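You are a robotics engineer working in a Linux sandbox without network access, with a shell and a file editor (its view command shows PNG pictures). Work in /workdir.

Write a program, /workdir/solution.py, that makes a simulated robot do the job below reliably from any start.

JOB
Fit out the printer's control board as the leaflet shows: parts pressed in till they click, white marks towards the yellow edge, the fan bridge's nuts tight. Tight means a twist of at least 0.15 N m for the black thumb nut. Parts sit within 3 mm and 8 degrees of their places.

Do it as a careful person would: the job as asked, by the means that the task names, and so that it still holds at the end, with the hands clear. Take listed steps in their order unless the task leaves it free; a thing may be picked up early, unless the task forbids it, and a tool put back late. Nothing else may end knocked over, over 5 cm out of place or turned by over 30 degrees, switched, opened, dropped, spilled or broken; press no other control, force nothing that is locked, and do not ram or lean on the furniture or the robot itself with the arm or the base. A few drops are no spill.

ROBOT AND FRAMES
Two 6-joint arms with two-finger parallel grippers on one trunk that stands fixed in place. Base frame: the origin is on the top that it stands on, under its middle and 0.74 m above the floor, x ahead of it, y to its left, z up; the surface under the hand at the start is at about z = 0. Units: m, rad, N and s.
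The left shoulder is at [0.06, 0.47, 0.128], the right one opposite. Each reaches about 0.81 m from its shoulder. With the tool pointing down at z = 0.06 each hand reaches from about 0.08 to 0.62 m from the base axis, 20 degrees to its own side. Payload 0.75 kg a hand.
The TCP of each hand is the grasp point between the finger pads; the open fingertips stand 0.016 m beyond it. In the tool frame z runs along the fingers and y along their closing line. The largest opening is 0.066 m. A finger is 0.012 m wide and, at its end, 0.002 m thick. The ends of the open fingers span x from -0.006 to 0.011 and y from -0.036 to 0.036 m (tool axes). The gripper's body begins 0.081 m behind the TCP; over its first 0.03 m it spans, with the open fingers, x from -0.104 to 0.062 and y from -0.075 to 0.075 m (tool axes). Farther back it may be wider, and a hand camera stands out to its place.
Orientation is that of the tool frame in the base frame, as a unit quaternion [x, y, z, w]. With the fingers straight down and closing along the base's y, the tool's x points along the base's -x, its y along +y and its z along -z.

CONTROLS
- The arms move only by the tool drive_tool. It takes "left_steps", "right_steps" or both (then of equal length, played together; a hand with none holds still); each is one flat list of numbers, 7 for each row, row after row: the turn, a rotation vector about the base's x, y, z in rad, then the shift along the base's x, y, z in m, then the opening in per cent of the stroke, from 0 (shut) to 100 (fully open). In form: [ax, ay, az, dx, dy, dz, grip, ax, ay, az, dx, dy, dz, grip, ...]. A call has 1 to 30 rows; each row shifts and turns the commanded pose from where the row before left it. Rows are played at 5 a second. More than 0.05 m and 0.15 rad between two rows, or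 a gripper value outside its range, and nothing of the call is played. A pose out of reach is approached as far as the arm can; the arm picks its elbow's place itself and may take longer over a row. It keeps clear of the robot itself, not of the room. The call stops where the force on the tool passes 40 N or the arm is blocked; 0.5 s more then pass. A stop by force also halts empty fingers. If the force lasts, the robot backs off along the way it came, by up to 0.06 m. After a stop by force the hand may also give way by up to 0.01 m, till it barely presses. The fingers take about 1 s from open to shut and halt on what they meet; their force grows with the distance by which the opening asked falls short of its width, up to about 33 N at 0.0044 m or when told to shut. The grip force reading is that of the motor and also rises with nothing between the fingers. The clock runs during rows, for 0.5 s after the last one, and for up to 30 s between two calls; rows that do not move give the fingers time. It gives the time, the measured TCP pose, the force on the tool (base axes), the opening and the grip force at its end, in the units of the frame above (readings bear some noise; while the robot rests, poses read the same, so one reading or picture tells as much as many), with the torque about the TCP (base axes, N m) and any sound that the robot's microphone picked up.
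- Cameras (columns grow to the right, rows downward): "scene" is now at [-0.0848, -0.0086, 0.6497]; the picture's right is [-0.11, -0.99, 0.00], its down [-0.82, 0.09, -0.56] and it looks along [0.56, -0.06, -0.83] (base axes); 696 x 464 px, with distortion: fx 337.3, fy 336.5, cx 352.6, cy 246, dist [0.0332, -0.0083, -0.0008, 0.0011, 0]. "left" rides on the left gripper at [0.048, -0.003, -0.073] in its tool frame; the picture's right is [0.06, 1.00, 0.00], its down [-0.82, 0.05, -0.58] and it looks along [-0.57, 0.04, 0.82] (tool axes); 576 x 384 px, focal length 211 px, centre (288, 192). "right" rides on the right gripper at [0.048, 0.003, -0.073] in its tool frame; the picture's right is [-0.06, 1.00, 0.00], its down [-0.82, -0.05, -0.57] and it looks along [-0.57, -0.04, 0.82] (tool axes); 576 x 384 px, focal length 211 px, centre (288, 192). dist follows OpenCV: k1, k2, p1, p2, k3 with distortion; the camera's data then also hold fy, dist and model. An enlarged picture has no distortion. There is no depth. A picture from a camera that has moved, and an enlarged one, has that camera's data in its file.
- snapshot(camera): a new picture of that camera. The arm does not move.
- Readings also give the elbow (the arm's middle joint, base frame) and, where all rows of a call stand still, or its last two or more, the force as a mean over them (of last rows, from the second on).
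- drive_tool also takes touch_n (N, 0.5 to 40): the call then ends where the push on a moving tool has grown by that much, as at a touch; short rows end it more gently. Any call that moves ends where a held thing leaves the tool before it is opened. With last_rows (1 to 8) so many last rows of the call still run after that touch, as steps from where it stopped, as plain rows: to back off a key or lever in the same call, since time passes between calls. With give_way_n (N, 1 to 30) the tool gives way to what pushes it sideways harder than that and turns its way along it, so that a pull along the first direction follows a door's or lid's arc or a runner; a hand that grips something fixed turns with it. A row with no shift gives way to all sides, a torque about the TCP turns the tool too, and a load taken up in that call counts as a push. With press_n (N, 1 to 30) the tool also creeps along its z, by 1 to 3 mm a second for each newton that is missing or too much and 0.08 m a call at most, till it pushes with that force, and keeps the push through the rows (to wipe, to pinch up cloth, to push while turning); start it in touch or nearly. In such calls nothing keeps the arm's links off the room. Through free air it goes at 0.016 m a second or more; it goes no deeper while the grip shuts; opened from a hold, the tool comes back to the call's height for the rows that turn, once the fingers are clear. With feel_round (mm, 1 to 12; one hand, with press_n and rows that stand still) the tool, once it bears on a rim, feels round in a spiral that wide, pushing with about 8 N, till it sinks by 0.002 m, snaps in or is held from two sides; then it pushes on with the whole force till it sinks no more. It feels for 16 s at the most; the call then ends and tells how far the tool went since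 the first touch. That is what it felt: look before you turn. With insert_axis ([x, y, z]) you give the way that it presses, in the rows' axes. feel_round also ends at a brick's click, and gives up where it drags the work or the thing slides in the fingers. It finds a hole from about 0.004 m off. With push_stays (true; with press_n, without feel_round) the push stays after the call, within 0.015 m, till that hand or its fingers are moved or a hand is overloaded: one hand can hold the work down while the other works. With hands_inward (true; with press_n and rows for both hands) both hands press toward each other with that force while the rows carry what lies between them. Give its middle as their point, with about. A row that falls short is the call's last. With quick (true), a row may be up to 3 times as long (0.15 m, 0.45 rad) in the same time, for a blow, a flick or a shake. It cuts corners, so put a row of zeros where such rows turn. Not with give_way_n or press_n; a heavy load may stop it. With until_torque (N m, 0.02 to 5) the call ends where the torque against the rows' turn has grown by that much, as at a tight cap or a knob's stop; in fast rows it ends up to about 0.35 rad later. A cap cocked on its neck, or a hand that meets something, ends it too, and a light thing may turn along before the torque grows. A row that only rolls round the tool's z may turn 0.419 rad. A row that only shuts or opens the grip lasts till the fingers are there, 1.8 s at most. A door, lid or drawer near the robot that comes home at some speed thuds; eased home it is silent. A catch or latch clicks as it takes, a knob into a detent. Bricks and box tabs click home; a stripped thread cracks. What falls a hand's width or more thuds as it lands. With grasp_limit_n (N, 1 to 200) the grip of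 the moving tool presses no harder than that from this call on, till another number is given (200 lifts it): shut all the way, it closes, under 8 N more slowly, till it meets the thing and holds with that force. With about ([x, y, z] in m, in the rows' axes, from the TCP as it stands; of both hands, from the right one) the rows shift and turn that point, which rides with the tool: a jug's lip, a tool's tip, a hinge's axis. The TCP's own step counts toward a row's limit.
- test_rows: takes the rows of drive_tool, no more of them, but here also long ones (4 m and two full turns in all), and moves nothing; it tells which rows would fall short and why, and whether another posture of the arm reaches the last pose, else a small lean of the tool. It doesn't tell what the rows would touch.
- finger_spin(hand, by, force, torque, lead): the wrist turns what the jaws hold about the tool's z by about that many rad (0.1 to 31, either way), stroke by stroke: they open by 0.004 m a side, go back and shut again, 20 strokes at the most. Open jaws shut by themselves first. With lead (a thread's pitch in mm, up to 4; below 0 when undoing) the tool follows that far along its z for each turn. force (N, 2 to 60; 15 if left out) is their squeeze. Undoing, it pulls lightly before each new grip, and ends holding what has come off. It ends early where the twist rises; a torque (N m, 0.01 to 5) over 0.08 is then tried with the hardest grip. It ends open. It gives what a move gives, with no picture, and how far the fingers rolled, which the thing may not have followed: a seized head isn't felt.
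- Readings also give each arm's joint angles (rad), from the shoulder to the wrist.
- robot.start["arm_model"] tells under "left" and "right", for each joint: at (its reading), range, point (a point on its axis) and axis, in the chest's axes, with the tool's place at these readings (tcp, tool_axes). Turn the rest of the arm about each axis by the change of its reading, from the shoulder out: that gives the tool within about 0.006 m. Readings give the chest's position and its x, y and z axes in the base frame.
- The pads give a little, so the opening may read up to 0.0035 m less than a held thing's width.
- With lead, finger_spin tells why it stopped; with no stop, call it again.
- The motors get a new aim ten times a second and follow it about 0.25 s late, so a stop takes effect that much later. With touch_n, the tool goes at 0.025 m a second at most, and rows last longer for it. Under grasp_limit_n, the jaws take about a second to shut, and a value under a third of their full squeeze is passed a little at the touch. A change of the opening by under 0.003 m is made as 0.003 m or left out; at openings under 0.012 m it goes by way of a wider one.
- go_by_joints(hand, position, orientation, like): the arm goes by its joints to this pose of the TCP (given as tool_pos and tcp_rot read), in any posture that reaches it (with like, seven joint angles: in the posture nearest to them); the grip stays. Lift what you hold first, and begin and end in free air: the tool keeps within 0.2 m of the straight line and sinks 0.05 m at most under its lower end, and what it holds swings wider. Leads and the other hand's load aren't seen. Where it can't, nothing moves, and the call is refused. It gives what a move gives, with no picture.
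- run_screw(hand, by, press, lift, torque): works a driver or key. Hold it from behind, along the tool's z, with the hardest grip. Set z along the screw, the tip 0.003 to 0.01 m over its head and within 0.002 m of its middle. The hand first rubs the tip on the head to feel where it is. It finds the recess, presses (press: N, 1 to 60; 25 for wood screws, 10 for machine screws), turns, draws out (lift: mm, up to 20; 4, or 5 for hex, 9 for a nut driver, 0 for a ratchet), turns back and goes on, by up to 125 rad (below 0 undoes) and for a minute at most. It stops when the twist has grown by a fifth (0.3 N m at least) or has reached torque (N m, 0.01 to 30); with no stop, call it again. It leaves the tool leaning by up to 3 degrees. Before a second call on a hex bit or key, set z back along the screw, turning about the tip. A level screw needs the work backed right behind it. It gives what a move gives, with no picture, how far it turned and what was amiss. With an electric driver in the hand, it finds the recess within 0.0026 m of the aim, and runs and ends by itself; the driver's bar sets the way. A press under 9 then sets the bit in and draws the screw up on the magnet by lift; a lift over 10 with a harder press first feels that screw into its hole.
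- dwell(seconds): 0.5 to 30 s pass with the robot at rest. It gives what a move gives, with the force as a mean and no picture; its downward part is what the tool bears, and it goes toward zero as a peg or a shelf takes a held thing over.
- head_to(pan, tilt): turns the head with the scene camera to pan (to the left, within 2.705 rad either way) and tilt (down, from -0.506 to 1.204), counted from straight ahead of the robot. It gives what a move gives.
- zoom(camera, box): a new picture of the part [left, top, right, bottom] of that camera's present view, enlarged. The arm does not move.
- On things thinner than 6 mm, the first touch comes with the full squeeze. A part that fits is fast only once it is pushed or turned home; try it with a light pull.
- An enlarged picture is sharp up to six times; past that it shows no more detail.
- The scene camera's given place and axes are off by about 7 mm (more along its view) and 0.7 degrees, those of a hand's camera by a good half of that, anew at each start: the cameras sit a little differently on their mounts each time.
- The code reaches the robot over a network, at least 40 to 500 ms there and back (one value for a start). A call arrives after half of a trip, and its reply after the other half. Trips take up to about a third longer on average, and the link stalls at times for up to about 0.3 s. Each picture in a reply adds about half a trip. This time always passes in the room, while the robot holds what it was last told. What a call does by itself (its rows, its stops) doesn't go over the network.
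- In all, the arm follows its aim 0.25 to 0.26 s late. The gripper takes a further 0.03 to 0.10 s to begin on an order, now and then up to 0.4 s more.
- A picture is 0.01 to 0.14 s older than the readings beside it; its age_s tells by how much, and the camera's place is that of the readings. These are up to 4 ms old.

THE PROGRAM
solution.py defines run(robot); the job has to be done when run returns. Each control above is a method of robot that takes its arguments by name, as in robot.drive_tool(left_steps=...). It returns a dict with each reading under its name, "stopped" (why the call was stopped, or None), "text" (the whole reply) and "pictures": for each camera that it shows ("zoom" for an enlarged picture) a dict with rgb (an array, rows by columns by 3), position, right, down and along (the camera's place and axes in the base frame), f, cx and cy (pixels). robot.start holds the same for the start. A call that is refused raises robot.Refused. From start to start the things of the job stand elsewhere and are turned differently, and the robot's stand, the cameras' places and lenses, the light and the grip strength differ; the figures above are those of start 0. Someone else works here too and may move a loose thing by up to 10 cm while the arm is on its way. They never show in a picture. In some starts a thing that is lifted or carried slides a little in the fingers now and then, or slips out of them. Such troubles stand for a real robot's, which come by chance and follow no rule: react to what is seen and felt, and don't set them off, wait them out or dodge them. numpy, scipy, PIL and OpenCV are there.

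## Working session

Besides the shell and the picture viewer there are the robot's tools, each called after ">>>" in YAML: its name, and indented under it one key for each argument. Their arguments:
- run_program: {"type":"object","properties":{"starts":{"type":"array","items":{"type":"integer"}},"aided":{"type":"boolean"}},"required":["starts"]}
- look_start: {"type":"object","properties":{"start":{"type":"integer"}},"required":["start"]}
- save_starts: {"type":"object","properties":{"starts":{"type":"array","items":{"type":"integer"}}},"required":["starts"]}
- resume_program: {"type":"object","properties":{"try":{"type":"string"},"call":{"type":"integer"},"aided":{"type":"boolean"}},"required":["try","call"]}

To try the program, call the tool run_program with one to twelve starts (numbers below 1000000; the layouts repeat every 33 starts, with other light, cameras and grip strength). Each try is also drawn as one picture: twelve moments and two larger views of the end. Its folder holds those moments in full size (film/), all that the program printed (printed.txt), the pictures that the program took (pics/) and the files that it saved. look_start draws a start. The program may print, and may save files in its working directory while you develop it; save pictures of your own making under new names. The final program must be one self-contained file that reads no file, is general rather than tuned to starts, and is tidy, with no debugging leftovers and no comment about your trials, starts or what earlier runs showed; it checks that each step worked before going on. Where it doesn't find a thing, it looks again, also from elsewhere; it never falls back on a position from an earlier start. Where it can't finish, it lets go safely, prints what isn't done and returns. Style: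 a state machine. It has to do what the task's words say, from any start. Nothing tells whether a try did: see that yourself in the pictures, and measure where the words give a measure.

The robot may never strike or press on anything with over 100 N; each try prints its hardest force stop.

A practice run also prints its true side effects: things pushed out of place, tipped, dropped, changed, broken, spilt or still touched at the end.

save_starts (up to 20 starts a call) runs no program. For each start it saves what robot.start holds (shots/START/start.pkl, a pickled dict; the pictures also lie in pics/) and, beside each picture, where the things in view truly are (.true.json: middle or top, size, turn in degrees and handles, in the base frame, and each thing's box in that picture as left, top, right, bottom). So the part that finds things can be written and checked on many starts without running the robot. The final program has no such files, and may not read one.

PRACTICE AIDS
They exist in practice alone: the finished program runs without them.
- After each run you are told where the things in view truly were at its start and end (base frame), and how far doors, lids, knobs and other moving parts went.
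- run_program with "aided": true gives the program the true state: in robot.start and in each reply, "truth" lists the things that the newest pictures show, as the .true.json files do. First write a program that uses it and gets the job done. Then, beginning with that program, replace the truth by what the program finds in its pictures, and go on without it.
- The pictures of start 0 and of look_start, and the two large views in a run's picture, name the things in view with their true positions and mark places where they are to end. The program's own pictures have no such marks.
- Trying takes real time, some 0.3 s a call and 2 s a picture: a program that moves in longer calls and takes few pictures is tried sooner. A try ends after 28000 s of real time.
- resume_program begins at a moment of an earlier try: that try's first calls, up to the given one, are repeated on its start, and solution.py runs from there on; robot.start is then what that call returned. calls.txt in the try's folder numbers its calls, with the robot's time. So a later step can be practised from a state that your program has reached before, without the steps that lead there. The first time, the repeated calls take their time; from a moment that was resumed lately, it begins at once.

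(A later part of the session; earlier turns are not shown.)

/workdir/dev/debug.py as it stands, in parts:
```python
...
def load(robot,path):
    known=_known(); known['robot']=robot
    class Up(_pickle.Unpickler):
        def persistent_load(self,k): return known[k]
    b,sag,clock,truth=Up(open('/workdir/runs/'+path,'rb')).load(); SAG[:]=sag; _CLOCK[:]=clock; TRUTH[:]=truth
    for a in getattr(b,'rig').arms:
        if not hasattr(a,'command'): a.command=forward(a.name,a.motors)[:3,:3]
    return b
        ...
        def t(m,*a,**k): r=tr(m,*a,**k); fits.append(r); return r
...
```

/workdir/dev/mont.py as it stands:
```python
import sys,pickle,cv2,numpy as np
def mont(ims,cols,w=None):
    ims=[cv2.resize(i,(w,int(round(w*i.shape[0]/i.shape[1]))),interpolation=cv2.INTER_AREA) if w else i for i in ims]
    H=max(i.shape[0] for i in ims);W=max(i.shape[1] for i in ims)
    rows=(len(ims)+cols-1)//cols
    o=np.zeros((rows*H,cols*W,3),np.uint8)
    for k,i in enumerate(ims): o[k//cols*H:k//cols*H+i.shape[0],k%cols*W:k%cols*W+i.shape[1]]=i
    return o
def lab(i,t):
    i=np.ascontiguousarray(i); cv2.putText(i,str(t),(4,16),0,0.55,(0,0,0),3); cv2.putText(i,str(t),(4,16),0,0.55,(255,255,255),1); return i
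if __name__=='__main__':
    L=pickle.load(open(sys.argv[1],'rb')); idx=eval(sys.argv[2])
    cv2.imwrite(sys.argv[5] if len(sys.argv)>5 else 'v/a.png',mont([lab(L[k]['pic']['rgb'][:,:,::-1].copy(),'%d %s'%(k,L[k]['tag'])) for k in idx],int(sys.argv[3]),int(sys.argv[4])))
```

```bash
cd /workdir; cat src/80_planner.py
```

```text
# ---------------------------------------------------------------------------------------------
# Planning grasps
# ---------------------------------------------------------------------------------------------

SPARE = 4.5       # how far each finger stands off a part before it closes
RELEASE = 2.5     # and how far it opens to let a fitted part go
HAND_OVER = 1.0   # the cost of passing a part on; all costs are in this measure
FETCHING_OUT = 7.0  # and that of setting it down to take it anew
LUMP = Shape([block(20, 20, (-10, 12), "white")], 4)  # stands for a part that has not been recognised
FINGER_EDGES = np.array([(x0 + back * slope, y0 + back * flare, 16 - back) for back in (0, 1.5, 3, 5, 7, 10, 14, 20, 30, 45)
                         for x0, slope in ((-1.8, -0.36), (8.2, 0.21)) for y0, flare in ((0, 0.1), (1.6, 0.43))]
                        + [(x, y, 16) for x in (0.7, 3.2, 5.7) for y in (0, 1.6)], "f")
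PALM_BALLS = np.array([(*middle, radius) for link, middle, radius in ARM_BALLS if link == 6 and middle[2] < -60], "f")


@dataclass
class Grasps:
    """Poses of the tool in a part's frame, with the widths between the fingers and the costs."""
    tool: np.ndarray
    width: np.ndarray
    cost: np.ndarray
    slant: np.ndarray = None  # by so much the fingers close askew, and turn the part into their line

    def __post_init__(self):
        if self.slant is None:
            self.slant = np.zeros_like(self.cost)

    def __getitem__(self, index):
        return Grasps(*(values[index] for values in vars(self).values()))

    def __len__(self):
        return len(self.cost)

    def __add__(self, other):
        return Grasps(*(np.concatenate(pair) for pair in zip(vars(self).values(), vars(other).values())))

    def dearer(self, cost):
        """Those that stay possible at this further cost."""
        return Grasps(self.tool, self.width, self.cost + cost, self.slant)[np.isfinite(cost)]

    def turned(self, turns):
        """The same holds, for each of some turns that leave the part looking the same."""
        return functools.reduce(Grasps.__add__, [Grasps(S @ self.tool, self.width, self.cost, self.slant) for S in turns])

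    def slanted(self, angle):
        return Grasps(self.tool, self.width, self.cost + 4 * abs(angle), np.full(len(self), angle))

    @property
    def closing(self):
        """The tool's poses while the fingers close."""
        turns = np.broadcast_to(np.eye(4), self.tool.shape).copy()
        turns[..., :3, :3] = spin(0, self.slant)
        return self.tool @ shift(TIP - 3 * Z) @ turns @ shift(3 * Z - TIP)

    def best(self, count):
        return self[np.argsort(self.cost)[:count]]


def seen_from(tools, points):
    """Points in the frames of an array of tools."""
    return (np.asarray(points, "f") - tools[..., None, :3, 3].astype("f")) @ tools[..., :3, :3].astype("f")


def finger_distance(points, width, spare):
    """How far points of the tool's frame lie, at least, from the room that the fingers sweep to take a thing."""
    x, y, back = points[..., 0], np.abs(points[..., 1]) - (width[..., None] / 2).astype("f"), 16 - points[..., 2]
    wide = np.minimum(back, 62)
    sides = np.maximum((-1.8 - 0.36 * wide - x) * 0.94, (x - 8.2 - 0.21 * wide) * 0.98)
    return np.maximum(np.maximum(sides, np.maximum(-back, back - 85)), np.maximum(-y, (y - spare - 1.6 - 0.43 * wide) * 0.92))


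def finger_points(points, width):
    """Points given for one shut finger, on both fingers at each of these widths."""
    moved = points + (width[:, None, None] / 2 * Y).astype("f")
    return np.concatenate([moved, moved * np.array([1, -1, 1], "f")], 1)


def placed(tools, points):
    """Points of each tool's frame in the frame that the tools are given in."""
    return points @ np.swapaxes(tools[..., :3, :3], -1, -2).astype("f") + tools[..., None, :3, 3].astype("f")


@functools.lru_cache(None)
def grasps_of(kind):
    """All ways to pinch a kind of part, the dearer the less of the pads they put on it."""
    pad = np.array([(x, 0, z) for x in np.linspace(-1, 7.4, 7) for z in np.linspace(10.4, 15.6, 7)])
    tools, widths, costs = [], [], []
    for grip, angle, sense in itertools.product(kind.grips + kind.makeshifts, np.arange(24) * 15 * DEG, (-1, 1)):
        low, high, closing = np.array(grip.low, float), np.array(grip.high, float), np.eye(3)[grip.axis]
        R = frame(spin(grip.axis, angle) @ np.roll(closing, 1), sense * closing)
        wide, _, deep = np.abs(R.T) @ (high - low) / 2
        for bite, side in itertools.product((3, 4.2, 6, 8.5, 12, 18, 25), np.arange(-4, 5) * 3.2):
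            if abs(side) < wide + 2 and bite < max(13, 2 * deep - 3):
                T = pose(R, (low + high) / 2 + R @ ((side, 0, bite - deep) - TIP))
                inside = np.minimum(carry(T, pad) - low, high - carry(T, pad)).min(1)
                share = np.mean(np.clip(inside / 1.5, 0, 1))
                if share > 0.16:
                    tools.append(T)
                    widths.append((high - low) @ closing)
                    costs.append(grip.cost + 3 * max(0, 0.5 - share) + 0.2 * (1 - share) + 0.1 * abs(np.sin(2 * angle)))
    grasps = Grasps(np.array(tools), np.array(widths), np.array(costs))
    own = seen_from(grasps.tool, kind.body.points)
    proud = np.abs(own[..., 1]) > grasps.width[:, None] / 2 + 0.3
    free = np.where(proud, finger_distance(own, grasps.width, SPARE), 9).min(1)
    grasps = grasps.dearer(np.where(free > 0.8, 0.3 * np.clip(2 - free, 0, 2), np.inf))
    return grasps.turned(kind.symmetry[:max(1, len(kind.symmetry) // 2)])


def hand_clearance(tools, widths, spare, things):
    """Free room between the hand, in each of these poses, and some things."""
    tips = placed(tools, TIP[None].astype("f"))[:, 0]
    middle = tips.mean(0)
    corners = finger_points(np.array([(x, y, z) for x, z in ((-1.8, 16), (8.2, 16)) for y in (0, spare + 1.6)]
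                                     + [(x, spare + 18.8, -24) for x in (-16.2, 16.7)], "f"), widths)
    corners, palm = placed(tools, corners), placed(tools, PALM.corners[None].astype("f"))
    free, edges = np.full(len(tools), 20.0), [np.zeros((0, 3))]
    for shape, place in things:
        distance = shape.distance(carry(inverse(place), middle))
        if distance < 80:
            free = np.minimum(free, shape.distance(carry(inverse(place), corners)).min(1))
        if distance < 200 and carry(place, shape.hull)[:, 2].max() > middle[2] + 10:
            free = np.minimum(free, shape.distance(carry(inverse(place), palm)).min(1) - 6)
        if distance < 200:
            edges.append(carry(place, shape.points))
    edges = np.vstack(edges)
    away, above = np.linalg.norm(edges[:, :2] - middle[:2], axis=1), edges[:, 2] - tips[:, 2].min()
    close, high = edges[(above > -8) & (away < 45 + 1.5 * above) & (away < 110)], edges[(above > 25) & (away < 200)][::3]
    for k in range(0, len(tools), 200):
        some = slice(k, k + 200)
        if len(close):
            free[some] = np.minimum(free[some], finger_distance(seen_from(tools[some], close), widths[some], spare).min(1))
        if len(high):
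            free[some] = np.minimum(free[some], PALM.distance(seen_from(tools[some], high)).min(1) - 6)
    return free


def sharing_cost(first, second):
    """For each pair of grasps, the cost of two hands holding the part like that at once."""
    cost = np.full((len(first), len(second)), np.inf)
    a, b = np.nonzero(first.tool[:, :3, 2] @ second.tool[:, :3, 2].T < np.cos(68 * DEG))
    palms = [placed(grasps.tool, PALM_BALLS[None, :, :3]) for grasps in (first, second)]
    edges = [placed(grasps.tool, finger_points(FINGER_EDGES, grasps.width)) for grasps in (first, second)]
    for k in range(0, len(a), 3000):
        i, j = a[k:k + 3000], b[k:k + 3000]
        free = finger_distance(seen_from(second.tool[j], edges[0][i]), second.width[j], SPARE).min(1)
        i, j, free = i[free > 0.7], j[free > 0.7], free[free > 0.7]
        free = np.minimum(free, finger_distance(seen_from(first.tool[i], edges[1][j]), first.width[i], SPARE).min(1))
        apart = np.linalg.norm(palms[0][i, :, None] - palms[1][j, None], axis=-1) - PALM_BALLS[:, 3] - PALM_BALLS[:, 3:]
        free = np.minimum(free, apart.min((1, 2)) / 4)
        opposed = np.maximum(0, -(first.tool[i, :3, 2] * second.tool[j, :3, 2]).sum(1) - 0.5)
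        cost[i, j] = np.where(free > 0.7, 0.5 * np.clip(2.7 - free, 0, 2) + opposed, np.inf)
    return cost


def strain(postures):
    """The cost of working in these postures: near the joints' limits, stretched, or with a straight wrist."""
    cost = (4 * np.maximum(0, 0.2 - leeway(postures)) + 3 * np.maximum(0, 0.7 - postures[..., 4])
            + 1.5 * np.maximum(0, 1 - postures[..., 2]) + 10 * np.maximum(0, 0.7 - postures[..., 2]))
    return np.where((leeway(postures) > 0.02) & (postures[..., 2] > 0.45), cost, np.inf)


def lean(tools):
    return np.arccos(np.clip(-tools[..., 2, 2], -1, 1))


def tippiness(kind, grasps):
    """How readily a part that is pushed on its stem swings round between the fingers: lever by footing."""
    foot = kind.shape.hull[kind.shape.hull[:, 2] < 0.1 - kind.stem]
    footing = np.ptp(unit(np.cross(grasps.tool[:, :3, 1], Z)) @ foot.T, axis=1) / 2
    return ((grasps.tool @ (*TIP, 1))[:, 2] + kind.stem) / (footing + 2)


class Planner:
    """Finds the cheapest way to get a part from where it is into a hand that can fit it at its seat."""

    def __init__(self, bench, kind, seat):
        self.bench, self.room, self.kind, self.seat = bench, bench.room, kind, shift(seat)
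        self.whim = 0.0  # after a failure, costs are shaken by this much to give another plan a chance
        self.targets = {}

    def reach_cost(self, arm, tools):
        postures = backward(arm.name, tools)
        cost = np.maximum(strain(postures), strain(backward(arm.name, tools @ shift(-20 * Z))))
        fine = np.isfinite(cost)
        cost[fine] += np.where(self.room.clearance(arm, postures[fine], True, LINKS) > 5, 0, np.inf)
        from_base = np.linalg.norm(placed(tools, PALM_BALLS[None, :, :3])[..., :2] - SHOULDERS[arm.name][:2], axis=-1) - PALM_BALLS[:, 3]
        return cost + np.maximum(0, 108 - from_base.min(-1)) / 10 + RANDOM.uniform(0, self.whim, len(cost))

    def fitting(self, arm, grasps):
        """The grasps with which an arm can fit the part, at what that costs."""
        bench, kind = self.bench, self.kind
        grasps = grasps[lean(grasps.tool) < 33 * DEG]
        tools = bench.board @ self.seat @ grasps.tool
        if kind is NUT:  # the wrist turns it, upright, and from the far end of its range if it can
            reach = {name: norm((bench.board @ self.seat)[:2, 3] - shoulder[:2]) for name, shoulder in SHOULDERS.items()}
            cost = (0.5 * (lean(grasps.tool) / (7 * DEG)) ** 2 + 0.2 * np.linalg.norm(grasps.tool[:, :2, 3], axis=1)
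                    + 0.06 * (backward(arm.name, tools)[:, 5] - JOINT_LOW[5])
                    + (np.inf if reach[arm.name] > max(545, min(reach.values())) else 0))
        else:
            off_centre = np.linalg.norm((grasps.tool @ (*(TIP - 3 * Z), 1))[:, :2], axis=1)
            elbow = backward(arm.name, shift((kind.stem + 10) * Z) @ tools)[:, 2]
            cost = (0.5 * (lean(grasps.tool) / (12 * DEG)) ** 2 + (0.03 if kind is BRIDGE else 0.1) * off_centre
                    + 0.25 * np.maximum(0, tippiness(kind, grasps) - 3) + np.where(elbow > 0.56, 7 * np.maximum(0, 0.9 - elbow), np.inf))
        end_on = np.maximum(0, 20 * DEG - np.arccos(unit((grasps.tool @ arm.mount)[:, :3, 3])[:, 2])) * kind.shape.high[2] / 8
        grasps = grasps.dearer(cost + end_on + self.reach_cost(arm, tools))
        if len(grasps) == 0:
            return grasps
        things = [(BOARD_BODY, bench.board)] + bench.mounted()
        begun, home = (hand_clearance(bench.board @ self.seat @ shift(lift * Z) @ grasps.tool, grasps.width, RELEASE, things)
                       for lift in (max(2.0, kind.stem - 3), -1.0))
        return grasps.dearer(np.where(begun > 0.8, 0.25 * np.clip(3 - begun, 0, 3) + 0.15 * np.clip(1 - home, 0, 3), np.inf))

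    def obstacles(self, part, rise=0.0):
        """The things that stand about on the bench."""
        bench = self.bench
        things = [(HOLDERS, shift(rise * Z) @ bench.mat), (BOARD_BODY, bench.board), (LEAFLET, bench.leaflet)]
        things += [(MAST, np.eye(4)), (BASES, np.eye(4))] + bench.mounted()
        things += [(other.kind.body, other.pose) for other in bench.parts if other is not part]
        return things + [(LUMP, shift(spot.at)) for spot in bench.spots
                         if spot.area > 120 and spot.at[2] < 30 and norm(spot.at - part.middle) > 25]

    def picking(self, arm, part, slant):
        """The grasps with which an arm can pick the part up, at what that costs."""
        bench, grasps = self.bench, grasps_of(self.kind)
        grasps = grasps.slanted(slant) + grasps.slanted(-slant) if slant else grasps
        grasps = grasps[lean(part.pose @ grasps.closing) < 52 * DEG]
        tools = part.pose @ grasps.closing
        start = carry(inverse(bench.board), part.middle)
        blind = BOARD_BODY.cast(start, (inverse(bench.board) @ tools @ arm.mount)[:, :3, 3] - start)[0] < 1
        grasps = grasps.dearer(0.6 * (lean(tools) / (45 * DEG)) ** 2 + 1.5 * blind + self.reach_cost(arm, tools)).best(900)
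        if len(grasps) == 0:
            return grasps
        rise = np.clip(bench.afloat(self.kind, part.pose, bench.floors()), -5, 3)
        tools = part.pose @ grasps.closing
        floor = hand_clearance(tools, grasps.width, SPARE, [(shape, shift(rise * Z) @ place) for shape, place in bench.floors()])
        free = hand_clearance(tools, grasps.width, SPARE, self.obstacles(part, rise))
        return grasps.dearer(np.where((floor > 0) & (free > -2), 0.2 * np.clip(1.5 - floor, 0, 2) + 0.3 * np.clip(3 - free, 0, 5)
                                      + 2 * (free < 0), np.inf))

    def goals(self, arm, detour):
        """Grasps that an arm may take over, with the cost from there on: to fit the part, or to pass it back."""
        if (arm, detour) not in self.targets:
            grasps = grasps_of(self.kind)
            if detour:
                ends, between = self.goals(self.bench.rig.other(arm), False).best(30), grasps.dearer(RANDOM.uniform(0, 0.25, len(grasps))).best(300)
                onward = (sharing_cost(between, ends) + ends.cost).min(1, initial=np.inf)
                self.targets[arm, detour] = between.dearer(HAND_OVER + onward).best(150)
            else:
                self.targets[arm, detour] = self.fitting(arm, grasps).best(80)
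        return self.targets[arm, detour]

    def onward(self, arm, holds, bound):
        """The cheapest way on from one of these holds: its cost, the hold, and the other hand's grasp, if it takes over."""
        turned = holds.turned(self.kind.symmetry)
        direct = self.fitting(arm, turned).best(1)
        best = (bound, None, None)
        if len(direct) and direct.cost[0] < bound:
            k = np.abs(turned.tool - direct.tool[0]).sum((1, 2)).argmin()
            best = (direct.cost[0], holds[k % len(holds)], None)
        holds = holds.best(150)
        for detour in (False, True):
            if best[0] > holds.cost.min() + (1 + detour) * HAND_OVER:
                goals = self.goals(self.bench.rig.other(arm), detour)
                cost = holds.cost[:, None] + HAND_OVER + sharing_cost(holds, goals) + goals.cost
                if cost.size and cost.min() < best[0]:
                    i, j = np.unravel_index(cost.argmin(), cost.shape)
                    best = (cost[i, j], holds[i], goals[j])
        return best

    def first_grasp(self, part):
        """The arm that picks the part up, and its grasp. A part that is hemmed in is first only fetched out."""
        best, choice = np.inf, None
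        for slant in (0, 14 * DEG, 27 * DEG, 40 * DEG):
            for arm in sorted(self.bench.rig.arms, key=lambda arm: norm(SHOULDERS[arm.name] - part.middle)):
                holds = self.picking(arm, part, slant) if best > 3.5 + 4 * slant or not slant else []
                if len(holds):
                    cost, hold, _ = self.onward(arm, holds, min(best, holds.cost.min() + FETCHING_OUT))
                    if hold is None:
                        hold = holds.best(1)[0]
                        cost = hold.cost + FETCHING_OUT
                    if cost < best:
                        best, choice = cost, (arm, hold)
        if choice is None:
            raise Trouble(f"there is no way to take the {self.kind.name}")
        return choice

    def hold(self, part):
        return Grasps(inverse(part.place)[None], np.array([part.holder.opening + 1.2]), np.zeros(1))

    def best_seat(self, part):
        """The held part's pose in the board's frame when it is fitted, whichever way round suits the arm."""
        costs = [self.fitting(part.holder, self.hold(part).turned([S])).cost.min(initial=np.inf) for S in self.kind.symmetry]
        return self.seat @ self.kind.symmetry[np.argmin(costs)]

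    def resting_place(self, part):
        """A tool pose that sets the held part down in the open, as flat as the hand lets it."""
        bench, arm, count = self.bench, part.holder, 400
        faces = ConvexHull(self.kind.body.hull).equations[:, :3] @ part.place[:3, :3].T
        tools = np.tile(np.eye(4), (count, 1, 1))
        downs = np.vstack([Z, faces[faces[:, 2] > np.cos(45 * DEG)]])
        choice = RANDOM.integers(len(downs), size=count)
        tools[:, :3, :3] = spin(2, RANDOM.uniform(-np.pi, np.pi, count)) @ np.array([align(down, -Z) for down in downs])[choice]
        tools[:, :2, 3] = RANDOM.uniform((130, -330), (480, 330), (count, 2))
        lowest = placed(tools, carry(part.place, self.kind.body.hull)[None])[..., 2].min(1)
        tips = placed(tools, finger_points(FINGER_EDGES, np.full(count, arm.opening + 2 * RELEASE)))[..., 2].min(1)
        edge = MAT.distance(carry(inverse(bench.mat), tools[:, :3, 3] * (1, 1, 0) + 4 * Z))
        tools[:, 2, 3] = np.where(edge < 0, carry(bench.mat, MAT.high)[2], 0) + 1 - np.minimum(lowest, tips)
        middles = placed(tools, carry(part.place, self.kind.shape.middle)[None, None])[:, 0]
        free = np.min([shape.distance(carry(inverse(place), middles)) for shape, place in self.obstacles(part)], 0) - self.kind.shape.radius
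        board = BOARD_BODY.distance(carry(inverse(bench.board), middles))
        rim = np.abs(np.abs(carry(inverse(bench.mat), middles)[:, :2]) - MAT.high[:2]).min(1)
        cost = (np.maximum(0, 45 - free) / 10 + np.maximum(0, 90 - board) / 15 + np.maximum(0, lowest - tips) / 4 + 0.5 * (choice == 0)
                + 2 * (rim < self.kind.shape.radius) + np.abs(middles[:, 1]) / 300 + lean(tools) + self.reach_cost(arm, tools))
        if not np.isfinite(cost).any():
            raise Trouble(f"there is no room for the {self.kind.name}")
        return tools[cost.argmin()]

    def meeting(self, part, grasp):
        """The giver's posture for a hand-over: low, beside the board, and easy for both arms."""
        giver, count = part.holder, 6000
        taker, hold = self.bench.rig.other(giver), inverse(part.place)
        poses = np.tile(np.eye(4), (count, 1, 1))
        poses[:, :3, :3] = Rotation.from_quat(RANDOM.normal(size=(count, 4))).as_matrix()
        poses[:, :3, 3] = RANDOM.uniform((140, -140, 80), (300, 140, 220), (count, 3))
        poses = poses[(lean(poses @ hold) < 105 * DEG) & (lean(poses @ grasp.tool) < 105 * DEG)]
        cost = poses[:, 2, 3] / 150 + np.clip(carry(inverse(self.bench.board), poses[:, :3, 3])[:, 0] + 110, 0, 50) / 50
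        for arm, tool in ((giver, hold), (taker, grasp.tool)):
            for back in (0, 55):
                postures = backward(arm.name, poses @ tool @ shift(-back * Z))
                cost += strain(postures) / 2 + np.maximum(0, np.abs(postures[:, [0, 3]]) - (1.55, 1)) @ (1, 0.1)
                fine = np.isfinite(cost)
                poses, postures, cost = poses[fine], postures[fine], cost[fine]
                free = self.room.clearance(arm, postures, True)
                cost += np.where(free > 8, np.maximum(0, 35 - free) / 50, np.inf)
        theirs, radii = arm_balls(taker, backward(taker.name, poses @ grasp.tool), grasp.width)
        postures = backward(giver.name, poses @ hold)
        own, own_radii = arm_balls(giver, postures, giver.opening)
        apart = np.linalg.norm(own[:, :, None] - theirs[:, None], axis=-1) - own_radii[:, None] - radii
        cost += np.where(np.minimum(apart[:, LINKS].min((1, 2)), apart[:, :, LINKS].min((1, 2))) > 15, 0, np.inf)
        if not np.isfinite(cost).any():
            raise Trouble("the hands cannot meet")
        return postures[cost.argmin()]
```

```bash
cd /workdir; cat src/50_rig.py; cat dev/debug.py
```

```text
# ---------------------------------------------------------------------------------------------
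# The robot
# ---------------------------------------------------------------------------------------------

class Trouble(Exception):
    """A step did not work out. The graver the trouble, the more failures it counts for."""
    weight = 1


class Bump(Trouble):
    """An arm has run into something."""
    weight = 3


class Missing(Trouble):
    """A long search has found nothing."""
    weight = 7


SAG = np.zeros(6)  # rad that each joint gives per N m of load
GAINS = np.array([43.0, 265, 227, 10, 37, 10])  # N m that each motor pulls with per rad that it is off its aim


class Camera:
    """Takes pictures. `mount` is its pose on whatever carries it."""

    def __init__(self, rig, name):
        shot = rig.robot.start["pictures"][name]
        self.rig, self.name = rig, name
        self.white = np.percentile(shot["rgb"].reshape(-1, 3), 98, axis=0)
        self.lens = Picture.of(shot, self.white)
        self.barrel = np.array(shot.get("dist", (0, 0))[:2], float)
        self.mount = self.lens.camera

    @property
    def pose(self):
        return self.mount

    def snapshot(self):
        return self.develop(self.rig.ask("snapshot", camera=self.name)["pictures"][self.name])

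    def close_up(self, points):
        """An enlarged picture that holds these points of the base frame."""
        seen = carry(inverse(self.pose), np.reshape(points, (-1, 3)))
        flat = seen[:, :2] / np.maximum(seen[:, 2:], 15)
        square = np.minimum((flat ** 2).sum(1, keepdims=True), 2)
        pixels = self.lens.focal * flat * (1 + self.barrel[0] * square + self.barrel[1] * square ** 2) + self.lens.centre
        size, low, high = self.lens.size, pixels.min(0), pixels.max(0)
        half = np.ceil(size[0] * np.clip(((high - low) / size).max(), 1 / 6, 1) / 6) * np.array([3, 2])
        corner = np.round(np.clip((low + high) / 2, half, size - half) - half)
        box = [int(value) for value in (*corner, *(corner + 2 * half))]
        return self.develop(self.rig.ask("zoom", camera=self.name, box=box)["pictures"]["zoom"])

    def develop(self, shot):
        picture = Picture.of(shot, self.white)
        picture.camera = self.pose
        return picture


class Arm(Camera):
    """An arm with its camera. `motors` are its joints as read, `joints` as they truly stand."""

    def __init__(self, rig, name):
        super().__init__(rig, name)
        self.offsets = np.zeros(6)
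        self.read(rig.robot.start)
        self.mount = inverse(self.tool) @ self.mount
        self.aim = self.motors.copy()   # the joints that the motors pull towards
        self.command = DOWN             # the orientation that the rows have asked for so far
        self.grip = self.opening        # the opening asked for
        self.load = None                # the part that it holds, if any
        side = np.sign(SHOULDERS[name][1])
        self.home = backward(name, pose(DOWN, (300, side * 560, 250)))

    def read(self, reply):
        self.motors = backward(self.name, pose(Rotation.from_quat(reply[self.name + "_tcp_rot"]).as_matrix(),
                                               1000 * np.array(reply[self.name + "_tool_pos"])))
        self.opening = 1000 * reply[self.name + "_opening"]
        self.force = np.array(reply.get(self.name + "_mean force", reply[self.name + "_wrist_force"]))
        self.torque = np.array(reply[self.name + "_torque"])
        self.update()

    def update(self):
        self.joints = self.motors + self.slack(self.motors)
        self.tool = forward(self.name, self.joints)

    def slack(self, joints):
        return self.offsets + SAG * gravity_loads(self.name, joints)

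    @property
    def pose(self):
        return self.tool @ self.mount

    def fingers(self):
        """The fingers, with their poses in the base frame."""
        return [(shape, self.tool @ place) for shape, place in finger_places(self.opening)]

    def dead_band(self):
        """How far each joint stays behind its aim, for friction."""
        wrist = self.tool[:3, 3] - WRIST_TO_TCP * self.tool[:3, 2] - SHOULDERS[self.name]
        return np.array([2.3, 2 + 0.022 * norm(wrist[:2]), 5.5, 3, 3, 2.3]) / 1000

    def eased(self, goal):
        """A tool pose, leaned about the fingertips as far as it takes to keep the elbow bent."""
        tips, wrist = carry(goal, TIP), carry(goal, -WRIST_TO_TCP * Z)
        span = wrist - SHOULDERS[self.name]
        axis = np.cross(unit(span), wrist - tips)
        return nudge(np.r_[unit(axis) * max(0.0, norm(span) - LONGEST_SPAN) / max(norm(axis), 100), 0, 0, 0], tips) @ goal

    def line(self, goal, stride):
        """Postures along a straight way of the fingertips to a tool pose, at most `stride` mm apart."""
        step, tips = gap(self.tool, goal, TIP), carry(self.tool, TIP)
        count = int(max(norm(step[3:]) / stride, norm(step[:3]) / 0.1)) + 1
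        return backward(self.name, np.array([nudge(step * k / count, tips) @ self.tool for k in range(1, count + 1)]))


class Rig:
    """The robot's calls, with the joints' friction allowed for."""

    def __init__(self, robot):
        self.robot = robot
        self.clicks = 0
        self.arms = [Arm(self, "left"), Arm(self, "right")]
        self.scene = Camera(self, "scene")

    def other(self, arm):
        return self.arms[1 - self.arms.index(arm)]

    def ask(self, control, **arguments):
        """Calls a control, and listens for clicks."""
        try:
            reply = getattr(self.robot, control)(**arguments)
        except self.robot.Refused as refusal:
            raise Trouble(f"{control} was refused: {refusal}") from None
        self.clicks += any("heard" in line and "snap" in line for line in reply["text"].splitlines())
        return reply

    def call(self, control, **arguments):
        """Calls a control that moves the arms."""
        reply = self.ask(control, **arguments)
        for arm in self.arms:
            arm.read(reply)
        return reply

    def rows(self, arm, steps, **options):
        """Plays steps (turn, shift in mm) of one arm's aim, with its grip as set."""
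        grip = float(np.clip(100 * arm.grip / FULL_OPENING, 0, 100))
        flat = [float(value) for step in steps for value in (*step[:3], *(np.array(step[3:]) / 1000), grip)]
        reply = self.call("drive_tool", **{arm.name + "_steps": flat}, **options)
        arm.command = functools.reduce(lambda R, step: turn(step[:3]) @ R, steps, arm.command)
        measured = forward(arm.name, arm.motors)[:3, :3]
        if reply["stopped"] or "out of reach" in reply["text"] or angle_between(arm.command, measured) > 0.2:
            arm.command = measured
        return reply

    def follow(self, arm, postures, rest=0, **options):
        """Leads an arm through these postures, one to a row. Returns the last reply."""
        band, start = arm.dead_band(), arm.motors
        last, aim, steps = start, arm.aim, []
        lead, pushed = np.clip(aim - start, -band, band), np.zeros(6, bool)
        for wanted in postures - arm.slack(postures):
            moving = np.abs(wanted - last) > 0.0006
            lead, pushed = np.where(moving, np.sign(wanted - last) * band, lead), pushed | moving
            last = np.where(moving, wanted, last)
            step = gap(forward(arm.name, aim), forward(arm.name, last + lead))
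            pieces = int(max(norm(step[:3]) / 0.145, norm(step[3:]) / 48)) + 1
            steps += [step / pieces] * pieces
            aim = last + lead
        steps += [np.zeros(6)] * rest
        for first in range(0, len(steps), 30):
            reply = self.rows(arm, steps[first:first + 30], **options)
            if reply["stopped"]:
                arm.aim = arm.motors.copy()
                return reply
        arm.aim = np.where(pushed, arm.motors + lead, np.clip(aim, arm.motors - band, arm.motors + band))
        return reply

    def lead(self, arm, postures, rest=1):
        """The same, where nothing should stop the arm."""
        stopped = self.follow(arm, postures, rest)["stopped"]
        if stopped:
            raise (Trouble if "left the tool" in stopped else Bump)(stopped)

    def move(self, arm, goal, stride=12.0, rest=1):
        """Moves the tool straight to a pose."""
        postures = arm.line(goal, stride)
        if leeway(postures).min() < -0.1 or norm(gap(forward(arm.name, postures[-1]), goal)[3:]) > 1:
            raise Trouble("a pose is out of reach")
        self.lead(arm, postures, rest)

    def settle(self, arm, goal, across=0.6, along=1.0, tries=6, points=(TIP,)):
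        """Corrects the tool till some points of it are within so many mm of their goals, across and along the fingers."""
        for attempt in range(tries + 1):
            errors = np.array([gap(arm.tool, goal, point) for point in points]) @ twice(goal)
            ease = 1 + 0.15 * max(0, attempt - 2)
            if (np.hypot(*errors[:, 3:5].T).max() < across * ease and np.abs(errors[:, 5]).max() < along * ease
                    and norm(errors[0, :3]) < 1.2 * DEG):
                return True
            if attempt == tries or attempt and arm.force[2] > 12:
                return False
            self.move(arm, goal)

    def withdraw(self, arm, way, stride=12.0):
        """Shifts the fingertips, as far as the arm reaches."""
        postures = np.clip(arm.line(arm.eased(shift(way) @ arm.tool), stride), JOINT_LOW - 0.08, JOINT_HIGH + 0.08)
        self.lead(arm, postures)

    def push(self, arm, point, forces, sways=None):
        """Presses at a point with one force after the other, a row each, while the aim sways by small moves."""
        effects, band = joint_effects(arm.name, arm.joints, point), arm.dead_band()
        aim, steps = arm.aim, []
        for force, sway in zip(forces, np.zeros((len(forces), 6)) if sways is None else sways):
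            strain = effects[3:].T @ force / 1000 / GAINS
            wanted = arm.motors + strain + np.clip(2 * strain, -band, band) + np.linalg.solve(effects, sway)
            steps.append(gap(forward(arm.name, aim), forward(arm.name, wanted)))
            aim = wanted
        reply = self.rows(arm, steps)
        arm.aim = arm.motors.copy() if reply["stopped"] else aim
        return reply

    def roll(self, arm, angle, pace=0.4, **options):
        """Turns the wrist alone, by `pace` rad a row at most. Says whether it got to the end."""
        count, axis = int(abs(angle) / pace) + 1, arm.command[:, 2]
        for rows in np.array_split(np.arange(count), (count + 29) // 30):
            if self.rows(arm, [np.r_[axis * angle / count, 0, 0, 0]] * len(rows), **options)["stopped"]:
                arm.aim = arm.motors.copy()
                return False
        arm.aim = arm.aim + angle * np.eye(6)[5]
        return True

    def relax(self, arm):
        """Takes all push off the tool."""
        step = gap(forward(arm.name, arm.aim), forward(arm.name, arm.motors))
        arm.aim = arm.motors.copy()
        self.rows(arm, [step / 2] * 2)

    def set_grip(self, arm, opening, **options):
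        arm.grip = float(np.clip(opening, 0, FULL_OPENING))
        return self.rows(arm, [np.zeros(6)], **options)
# development aids, appended to the program
import pickle as _pickle, time as _time, sys as _sys
_sys.path.insert(0,'/workdir/dev')
np.set_printoptions(precision=2,suppress=True,linewidth=170)
_LOG=open('log.txt','w',buffering=1); _CLOCK=[0.0,0]
_VERBOSE=[False]; _LAST=[]; _PIC=[]
def say(*a): print('[%4.0f #%d]'%tuple(_CLOCK),*a,file=_LOG)
def _wrap(cls,name,after=None,before=None):
    f=getattr(cls,name)
    def g(self,*a,**k):
        if before: before(self,*a,**k)
        r=f(self,*a,**k)
        if after: after(r,self,*a,**k)
        return r
    setattr(cls,name,g)
def _called(r,self,control,**k):
    _CLOCK[0]=r['clock']; _CLOCK[1]+=1
    if 'truth' in r: TRUTH[:]=r['truth']
    extra=[l for l in r['text'].split('\n') if not l.startswith(('clock','left_','right_','chest','head pan','left joints','right joints','truth'))]
    if r['stopped'] or extra: say('   reply',control,r['stopped'],' | '.join(extra)[:400])
    _pickle.dump(dict(n=_CLOCK[1],control=control,args=k,clock=r['clock'],stopped=r['stopped'],arms={a.name:dict(motors=a.motors,joints=a.joints,aim=a.aim,tool=a.tool,force=a.force,torque=np.array(r[a.name+'_torque']),opening=a.opening) for a in self.arms}),_CALLS); _CALLS.flush()
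TRUTH=[]; _CALLS=open('calls.pkl','wb')
_wrap(Rig,'call',_called)
_wrap(Rig,'ask',lambda r,s,c,**k: c in('zoom','snapshot') and 'heard' in r['text'] and say('   reply',c,[l for l in r['text'].split('\n') if 'heard' in l]))
def _developed(P,self,shot):
    _CLOCK[1]+=1; P.number=_CLOCK[1]; P.white=self.white; P.cam=self.name; _PIC[:]=[P]
_wrap(Camera,'develop',_developed)
def _name(shape):
    for k,v in globals().items():
        for o in (v.values() if isinstance(v,dict) else v if isinstance(v,list) else [v]):
            if o is shape: return k
            if isinstance(o,Kind) and o.shape is shape: return o.name
    return 'other'
def _tracked(fit,self,T,spread,pivot=None,*a,**k):
    P=self.picture; pv=self.shape.middle if pivot is None else pivot; g=twice(T).T@gap(T,fit.pose,pv); sd=np.sqrt(np.diag(fit.covariance))
    if _VERBOSE[0]: say('   track',getattr(P,'cam',''),getattr(P,'number',''),_name(self.shape),'e %.2f c %.2f seen %.0f'%(fit.edges,fit.colour,fit.seen),'moved',g[:3]/DEG,g[3:],'sd',sd[:3]/DEG,sd[3:])
    _LAST[:]=[fit,self]
_wrap(Matcher,'track',_tracked)
# state saving for resumed runs
def _known():
    out={}
    for k,v in globals().items():
        for n,o in (v.items() if isinstance(v,dict) else enumerate(v) if isinstance(v,list) else [(None,v)]):
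            if k.startswith('_'): continue
            if isinstance(o,(Kind,Shape)): out[(k,n)]=o
            if isinstance(o,Kind):
                for j,g in enumerate(o.grips): out[(k,n,j)]=g
    for k,v in globals().items():
        if isinstance(v,type) and v.__module__==Shape.__module__ : out[('class',k)]=v
    return out
def save(b,tag):
    known={id(o):k for k,o in _known().items()}; rb=(b.bench if hasattr(b,'bench') else b).rig.robot; known[id(rb)]='robot'
    class Pk(_pickle.Pickler):
        def persistent_id(self,o): return known.get(id(o))
        def reducer_override(self,o):
            if isinstance(o,Picture): return (type(o),(o.rgb[:1,:1],o.focal,o.centre,o.camera),{'size':o.size})
            if isinstance(o,Planner): return (type(o),(o.bench,o.kind,o.seat[:3,3]))
            return NotImplemented
    with open('state_%s.pkl'%tag,'wb') as f: Pk(f).dump((b,SAG,list(_CLOCK),list(TRUTH)))
    say('saved',tag)
def load(robot,path):
    known=_known(); known['robot']=robot
    class Up(_pickle.Unpickler):
        def persistent_load(self,k): return known[k]
    b,sag,clock,truth=Up(open('/workdir/runs/'+path,'rb')).load(); SAG[:]=sag; _CLOCK[:]=clock; TRUTH[:]=truth
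    for a in getattr(b,'rig').arms:
        if not hasattr(a,'command'): a.command=forward(a.name,a.motors)[:3,:3]
    return b
_PICS=open('pics.pkl','wb')
def keep(P,tag,**k): _pickle.dump(dict(tag=tag,n=P.number,cam=P.cam,white=P.white,focal=P.focal,centre=P.centre,camera=P.camera,jpg=cv2.imencode('.jpg',np.clip(P.rgb*P.white+0.5,0,255).astype('u1'),[1,97,cv2.IMWRITE_JPEG_SAMPLING_FACTOR,cv2.IMWRITE_JPEG_SAMPLING_FACTOR_444])[1],**k),_PICS); _PICS.flush()
def report(b):
    c=b.calibration; sd=np.sqrt(np.diag(c.covariance)); u=np.r_[[1/DEG]*3,1,1,1]
    say('board',c.board[:3,3],turn_vector(c.board[:3,:3])/DEG,'sd',sd[c.slots['board']]*u)
    for a in b.rig.arms: say(a.name,a.offsets/DEG,'sd',sd[c.slots[a.name+' joints']]/DEG,'mount',a.mount[:3,3],'sd',sd[c.slots[a.name]]*u,a.white)

def _hid(h): return [(s.solids,p) for s,p in h]
def _watch(f):
    def g(self,camera,part,angle,distance,picture=None,astray=np.eye(4)):
        before=part.pose; cov=part.covariance; fits=[]; tr=Matcher.track
        def t(m,*a,**k): r=tr(m,*a,**k); fits.append(r); return r
        Matcher.track=t
        try: r=f(self,camera,part,angle,distance,picture,astray)
        finally: Matcher.track=tr
        fit=min(fits,key=lambda q:np.abs(camera.pose@q.pose-part.pose).sum()); P=picture or _PIC[0]; flip=angle_between(before,part.pose)>2.5 and part.kind.flip is not None
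        b=before@part.kind.flip if flip else before; m=part.kind.shape.middle; ray=unit(part.middle-camera.pose[:3,3]); own=ray@part.pose[:3,:3]
        d=gap(b,part.pose if r else camera.pose@fit.pose,m); raw=gap(part.pose,camera.pose@fit.pose,m)
        say('  watch',camera.name,part.kind.name,'OK' if r else 'BAD','e %.2f c %.2f seen %.0f sure %.0f'%(fit.edges,fit.colour,fit.seen,part.sure),'FLIP'*flip,'turned %.1f side %.1f depth %.1f (raw %+.1f %.1fdeg) sd %.1f'%(norm(d[:3])/DEG,norm(d[3:]-ray*(d[3:]@ray)),d[3:]@ray,raw[3:]@ray,norm(raw[:3])/DEG,np.sqrt(own@part.covariance[3:,3:]@own)))
        keep(P,'watch' if r else 'BAD',T=inverse(camera.pose)@part.pose if r else fit.pose,kind=part.kind.name,prior=inverse(camera.pose)@before,cov=cov,doubt=(angle,distance),hidden=_hid(self.covers(camera,part,astray)))
        return r
    return g
Bench.watch=_watch(Bench.watch)
def _ground(f):
    def g(self,part):
        h=self.afloat(part.kind,part.pose,self.floors()); f(self,part); say('  afloat %.1f -> %.1f'%(h,self.afloat(part.kind,part.pose,self.floors())))
    return g
Bench.ground=_ground(Bench.ground)
def _compared(r,s,part,taker):
    fit,m=_LAST; E=inverse(part.holder.pose)@taker.tool; d=gap(np.eye(4),inverse(E)@fit.pose,TIP)
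    say('  hands e %.2f seen %.0f'%(fit.edges,fit.seen),d[:3]/DEG,d[3:],'sd',np.sqrt(np.diag(fit.covariance))[3:]); keep(m.picture,'hands',T=fit.pose,prior=E,opening=taker.opening,kind='hand',hidden=_hid(m.hidden))
_wrap(Bench,'compare_hands',_compared)
def _locate(f):
    def g(picture,kind,near,hidden):
        fit=f(picture,kind,near,hidden); T=picture.camera@fit.pose
        say('  locate',kind.name,'e %.2f c %.2f seen %.0f score %.0f'%(fit.edges,fit.colour,fit.seen,fit.score),carry(T,kind.shape.middle),'tilt %.0f'%(np.arccos(T[2,2])/DEG))
        keep(picture,'locate' if fit.good else 'no',T=fit.pose,kind=kind.name,near=near,hidden=_hid(hidden)); return fit
    return g
locate=_locate(locate)
def _state(name):
    f=getattr(Job,name)
    def g(self):
        if name=='begin_part': save(self,str(len(self.bench.fitted)))
        if name in ('insert','lay_bridge','start_nut','tighten'): save(self,name+str(len(self.bench.fitted)))
        say('STATE',name,self.todo[0][0].name if self.todo else '','cpu %.0f'%_time.process_time())
        try: return f(self)
        except Trouble as t: say('TROUBLE',t); raise
    g.__name__=name; setattr(Job,name,g)
for _n in 'prepare locate_bridge begin_part find pick inspect hand_over insert release check press recover give_up finish lay_bridge check_bridge start_nut screw tighten check_nut check_again put_down'.split():
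    if hasattr(Job,_n): _state(_n)
_wrap(Finder,'examine',before=lambda s,spot:say(' examine',spot))
_wrap(Finder,'examine_bridge',lambda r,s,spot:(say(' bridge',spot,'e %.2f c %.2f'%(_LAST[0].edges,_LAST[0].colour),[p.middle for p in s.bench.parts if p.kind is BRIDGE]),keep(_PIC[0],'bridge',T=inverse(_PIC[0].camera)@s.bench.parts[-1].pose if s.bench.parts else _LAST[0].pose,kind=BRIDGE.name)))
_wrap(Finder,'look_around',lambda r,s,t:(say(' look around',t),keep(_PIC[0],'around')))
_wrap(Finder,'survey',lambda r,s:say(' survey',' '.join('%s(%.0f,%.0f):%.0f'%(q.colour,*q.at[:2],q.area) for q in s.bench.spots)))
_COST=[0]; _wrap(Planner,'onward',lambda r,*a:_COST.__setitem__(0,r[0]))
def _g(g): return 'None' if g is None else 'z %s y %s tip %s w %.1f c %.2f'%(g.tool[:3,2],g.tool[:3,1],carry(g.tool,TIP),g.width,g.cost)
_wrap(Planner,'first_grasp',lambda r,s,part:say(' first grasp',r[0].name,_g(r[1]),'lean %.0f slant %.0f'%(lean(part.pose@r[1].tool)/DEG,r[1].slant/DEG)))
_wrap(Job,'inspect',lambda r,s:say(' next grasp (%.1f)'%_COST[0],_g(s.grasp),'| held',_g(s.planner.hold(s.part)[0])))
Job.inspect.__name__='inspect'
_wrap(Planner,'meeting',lambda r,s,part,g:say(' meeting',forward(part.holder.name,r)[:3,3],r))
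_wrap(Rig,'set_grip',lambda r,s,arm,o,**k:say('  grip',arm.name,'%.1f -> %.1f'%(o,arm.opening)))
_wrap(Rig,'settle',lambda r,s,arm,goal,across=0,along=0,tries=0,points=(TIP,):say('  settled',r,twice(goal).T@gap(goal,arm.tool,np.mean(points,0))*np.r_[[1/DEG]*3,1,1,1]))
_SOCKET=[]
def _sighted(S,s,*a):
    _SOCKET[:]=[S,s]; t,a=s.offset(S); fit=_LAST[0]; d=gap(s.bench.board@s.seat,S)
    say('  sight e %.2f seen %.0f'%(fit.edges,fit.seen),'board off',d[:3]/DEG,d[3:],'=> turn',t/DEG,'end',a); keep(_LAST[1].picture,'board',T=fit.pose,kind='board',hidden=_hid(_LAST[1].hidden))
_wrap(Job,'sight',_sighted)
def _pushed(r,s,arm,point,forces,sways=None):
    e=''
    if _SOCKET and _SOCKET[1].part is not None and _SOCKET[1].part.holder is arm: t,a=_SOCKET[1].offset(_SOCKET[0]); e='turn %s end %s'%(t/DEG,a)
    say('  push %.0f'%norm(forces[-1]),'F',arm.force,e or carry(arm.tool,TIP),'open %.1f'%arm.opening)
_wrap(Rig,'push',_pushed)
_wrap(Job,'see_placed',lambda r,s,*a:say('  placed e %.2f'%_LAST[0].edges,s.offset(r)[0]/DEG,s.offset(r)[1],'board',s.bench.board[:2,3]))
_wrap(Rig,'roll',lambda r,s,arm,angle,*a,**k:say('  roll %.2f'%angle,r,'q6 %.2f T %.2f'%(arm.motors[5],arm.torque[2]),'F',arm.force,'tcp',arm.tool[:3,3],'lean %.1f'%(lean(arm.tool)/DEG),'elbow %.2f'%arm.joints[2]))
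def _deadline(s,*a,**k):
    if _CLOCK[0]>DEADLINE[0]: raise SystemExit('deadline')
DEADLINE=[3600]; _wrap(Rig,'relax',before=_deadline); _wrap(Room,'travel',before=_deadline)
_wrap(Job,'lift_off',lambda r,s,rim,S:say('  lifted',r,s.offset(S)[1]))
_wrap(Job,'has_risen',lambda r,s,S:say('  risen',r,'e %.2f'%_LAST[0].edges))
_wrap(Job,'land',lambda r,s,*a:say('  landed'))
_wrap(Bench,'follow_board',lambda r,s:say('  board now',s.board[:3,3],turn_vector(s.board[:3,:3])/DEG))
_wrap(Job,'misfit',lambda r,s:say('  sits',r[:3]/DEG,r[3:]))
def verdict(job):
    rig=job.rig; P=rig.scene.close_up(carry(job.bench.board,BOARD.hull*1.2)); keep(P,'end'); r=rig.robot.snapshot(camera='scene'); T=r.get('truth')
    if T:
        T=T.get('things',T) if isinstance(T,dict) else T; B=[t for t in T if t['name']=='fan bridge'][0]; a=B['yaw']; a=(a+90+90)%180-90
        for t in T:
            d=spin(2,-a*DEG)@(1000*(np.array(t['centre'])-B['centre']))+(44,0,0); say('TRUE',t['name'],d.round(1),'yaw %.0f tilt %.0f'%((t['yaw']-a+180)%360-180,t.get('tilt',0)))
    import resource; say('END clicks',rig.clicks,'todo',len(job.todo),'cpu %.0f'%_time.process_time(),'mem',resource.getrusage(0).ru_maxrss//1024)
def run(robot):
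    job=Job(robot); job.run(job.prepare); verdict(job)
```

```bash
cd /workdir; cat dev/lib.py | head -60; ls shots/0 shots/0/pics; python3 -c "
import json,glob,collections
for s in (0,10,14):
  for f in glob.glob('shots/%d/pics/*scene*.true.json'%s):
    d=json.load(open(f)); T=d.get('things',d) if isinstance(d,dict) else d
    print(s,[ (t['name']) for t in T])
print(T[0])
"
```

```text
import sys,pickle,time,glob,json; sys.path.insert(0,'/workdir/dev')
for _f in sorted(glob.glob('/workdir/src/*.py')): exec(compile(open(_f).read(),_f,'exec'))
from mont import mont,lab
np.set_printoptions(precision=2,suppress=True,linewidth=160)
def show(pic,scale=1,gamma=0.75): return cv2.resize((np.clip(pic.rgb[:,:,::-1]*0.85,0,1)**gamma*255).astype('u1'),None,fx=scale,fy=scale,interpolation=cv2.INTER_CUBIC)
def over(im,shape,pic,T,scale=1,colour=(255,255,0),size=10):
    s=shape.sight(inverse(T)[:3,3],np.array([[0,0,1.]]),1,None,3000); Pc=carry(T,s.edge)
    for u in (pic.project(Pc[Pc[:,2]>5])+.5)*scale-.5:
        if np.abs(u).max()<5000: cv2.circle(im,tuple(int(x) for x in np.round(u*16)),size,colour,-1,cv2.LINE_AA,4)
    return im
def draw(shape,pic,T,scale=1): return over(show(pic,scale),shape,pic,T,scale)
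def tool_of(r,h): return pose(Rotation.from_quat(r[h+'_tcp_rot']).as_matrix(),1000*np.array(r[h+'_tool_pos']))
def stream(path):
    out=[]
    with open(path,'rb') as f:
        while True:
            try: out.append(pickle.load(f))
            except EOFError: return out
class Lazy(dict):
    def __missing__(self,k):
        if k!='P': raise KeyError(k)
        return Picture((self['rgb'] if 'rgb' in self else cv2.imdecode(self['jpg'],1)).astype('f')/np.asarray(self['white'],'f'),self['focal'],self['centre'],self['camera'])
def pics(run):
    out=stream('/workdir/runs/%s/pics.pkl'%run)
    return [Lazy(d) for d in out]
KIND={k.name:k for v in list(globals().values()) for k in (v.values() if isinstance(v,dict) else v if isinstance(v,list) else [v]) if isinstance(k,Kind)}
def sheet(run,sel=None,cols=4,w=440,out='v/a.png'):
    L=pics(run); ims=[]
    for k,d in enumerate(L):
        if sel is not None and not (sel(d) if callable(sel) else d['n'] in sel): continue
        im=show(d['P'])
        if 'T' in d: over(im,BOARD if d['kind']=='board' else finger_ends(d['opening']) if d['kind']=='hand' else KIND[d['kind']].shape,d['P'],d['T'])
        ims.append(lab(im,'#%d %s'%(d['n'],d['tag'])))
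    cv2.imwrite('/workdir/'+out,mont(ims,cols,w)); print(len(L),'pictures')
def state(path):
    known={}
    for k,v in list(globals().items()):
        if k.startswith('_'): continue
        for n,o in (v.items() if isinstance(v,dict) else enumerate(v) if isinstance(v,list) else [(None,v)]):
            if isinstance(o,(Kind,Shape)): known[(k,n)]=o
            if isinstance(o,Kind):
                for j,g in enumerate(o.grips): known[(k,n,j)]=g
        if isinstance(v,type): known[('class',k)]=v
    known['robot']=None
    class Up(pickle.Unpickler):
        def persistent_load(self,k): return known[k]
    b,sag,clock,truth=Up(open('/workdir/runs/'+path,'rb')).load(); SAG[:]=sag
    return b
def rect(d,origin,u,v,half=13,s=14,gamma=0.6,T=None):
    P=d['P']; g=np.arange(-half*s,half*s)/s; pts=np.array(origin)+g[None,:,None]*np.array(u)+g[:,None,None]*np.array(v)
    px=P.project(carry(d['T'] if T is None else T,pts)).astype('f'); im=cv2.remap(show(P,gamma=gamma),px,None,cv2.INTER_CUBIC)
    for k in range(-half,half+1):
        c=(0,0,255) if k%5==0 else (255,255,0); L=10 if k%5==0 else 5; x=(k+half)*s
        cv2.line(im,(x,half*s-L),(x,half*s+L),c); cv2.line(im,(half*s-L,x),(half*s+L,x),c)
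    return lab(im,'#%d'%d['n'])
_SHAPES={}
def hid(d):
    out=[]
    for s,p in d['hidden']:
        key=(len(s),round(float(sum(np.abs(c[0]).sum() for c in s)),2))
shots/0:
pics
start.pkl

shots/0/pics:
000_left.json
000_left.png
000_left.true.json
000_right.json
000_right.png
000_right.true.json
000_scene.json
000_scene.png
000_scene.true.json
0 ['fan bridge', 'blue driver module', 'blue driver module', 'gold driver module', 'gold driver module', 'red driver module', 'processor module', 'wireless module', 'plug-in relay', 'plug-in relay', 'red fuse', 'blue fuse', 'yellow fuse', 'green terminal block', 'green terminal block', 'orange terminal block']
10 ['fan bridge', 'blue driver module', 'blue driver module', 'gold driver module', 'gold driver module', 'red driver module', 'processor module', 'wireless module', 'plug-in relay', 'plug-in relay', 'red fuse', 'blue fuse', 'yellow fuse', 'green terminal block', 'green terminal block', 'orange terminal block']
14 ['fan bridge', 'blue driver module', 'blue driver module', 'gold driver module', 'gold driver module', 'red driver module', 'processor module', 'wireless module', 'plug-in relay', 'plug-in relay', 'red fuse', 'blue fuse', 'yellow fuse', 'green terminal block', 'green terminal block', 'orange terminal block']
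{'name': 'fan bridge', 'centre': [0.435, 0.445, 0.016], 'size': [0.216, 0.046, 0.015], 'yaw': -90.0, 'tilt': 0, 'foot_top_z': [0.008, 0.023], 'box': [241, 125, 315, 157]}
```

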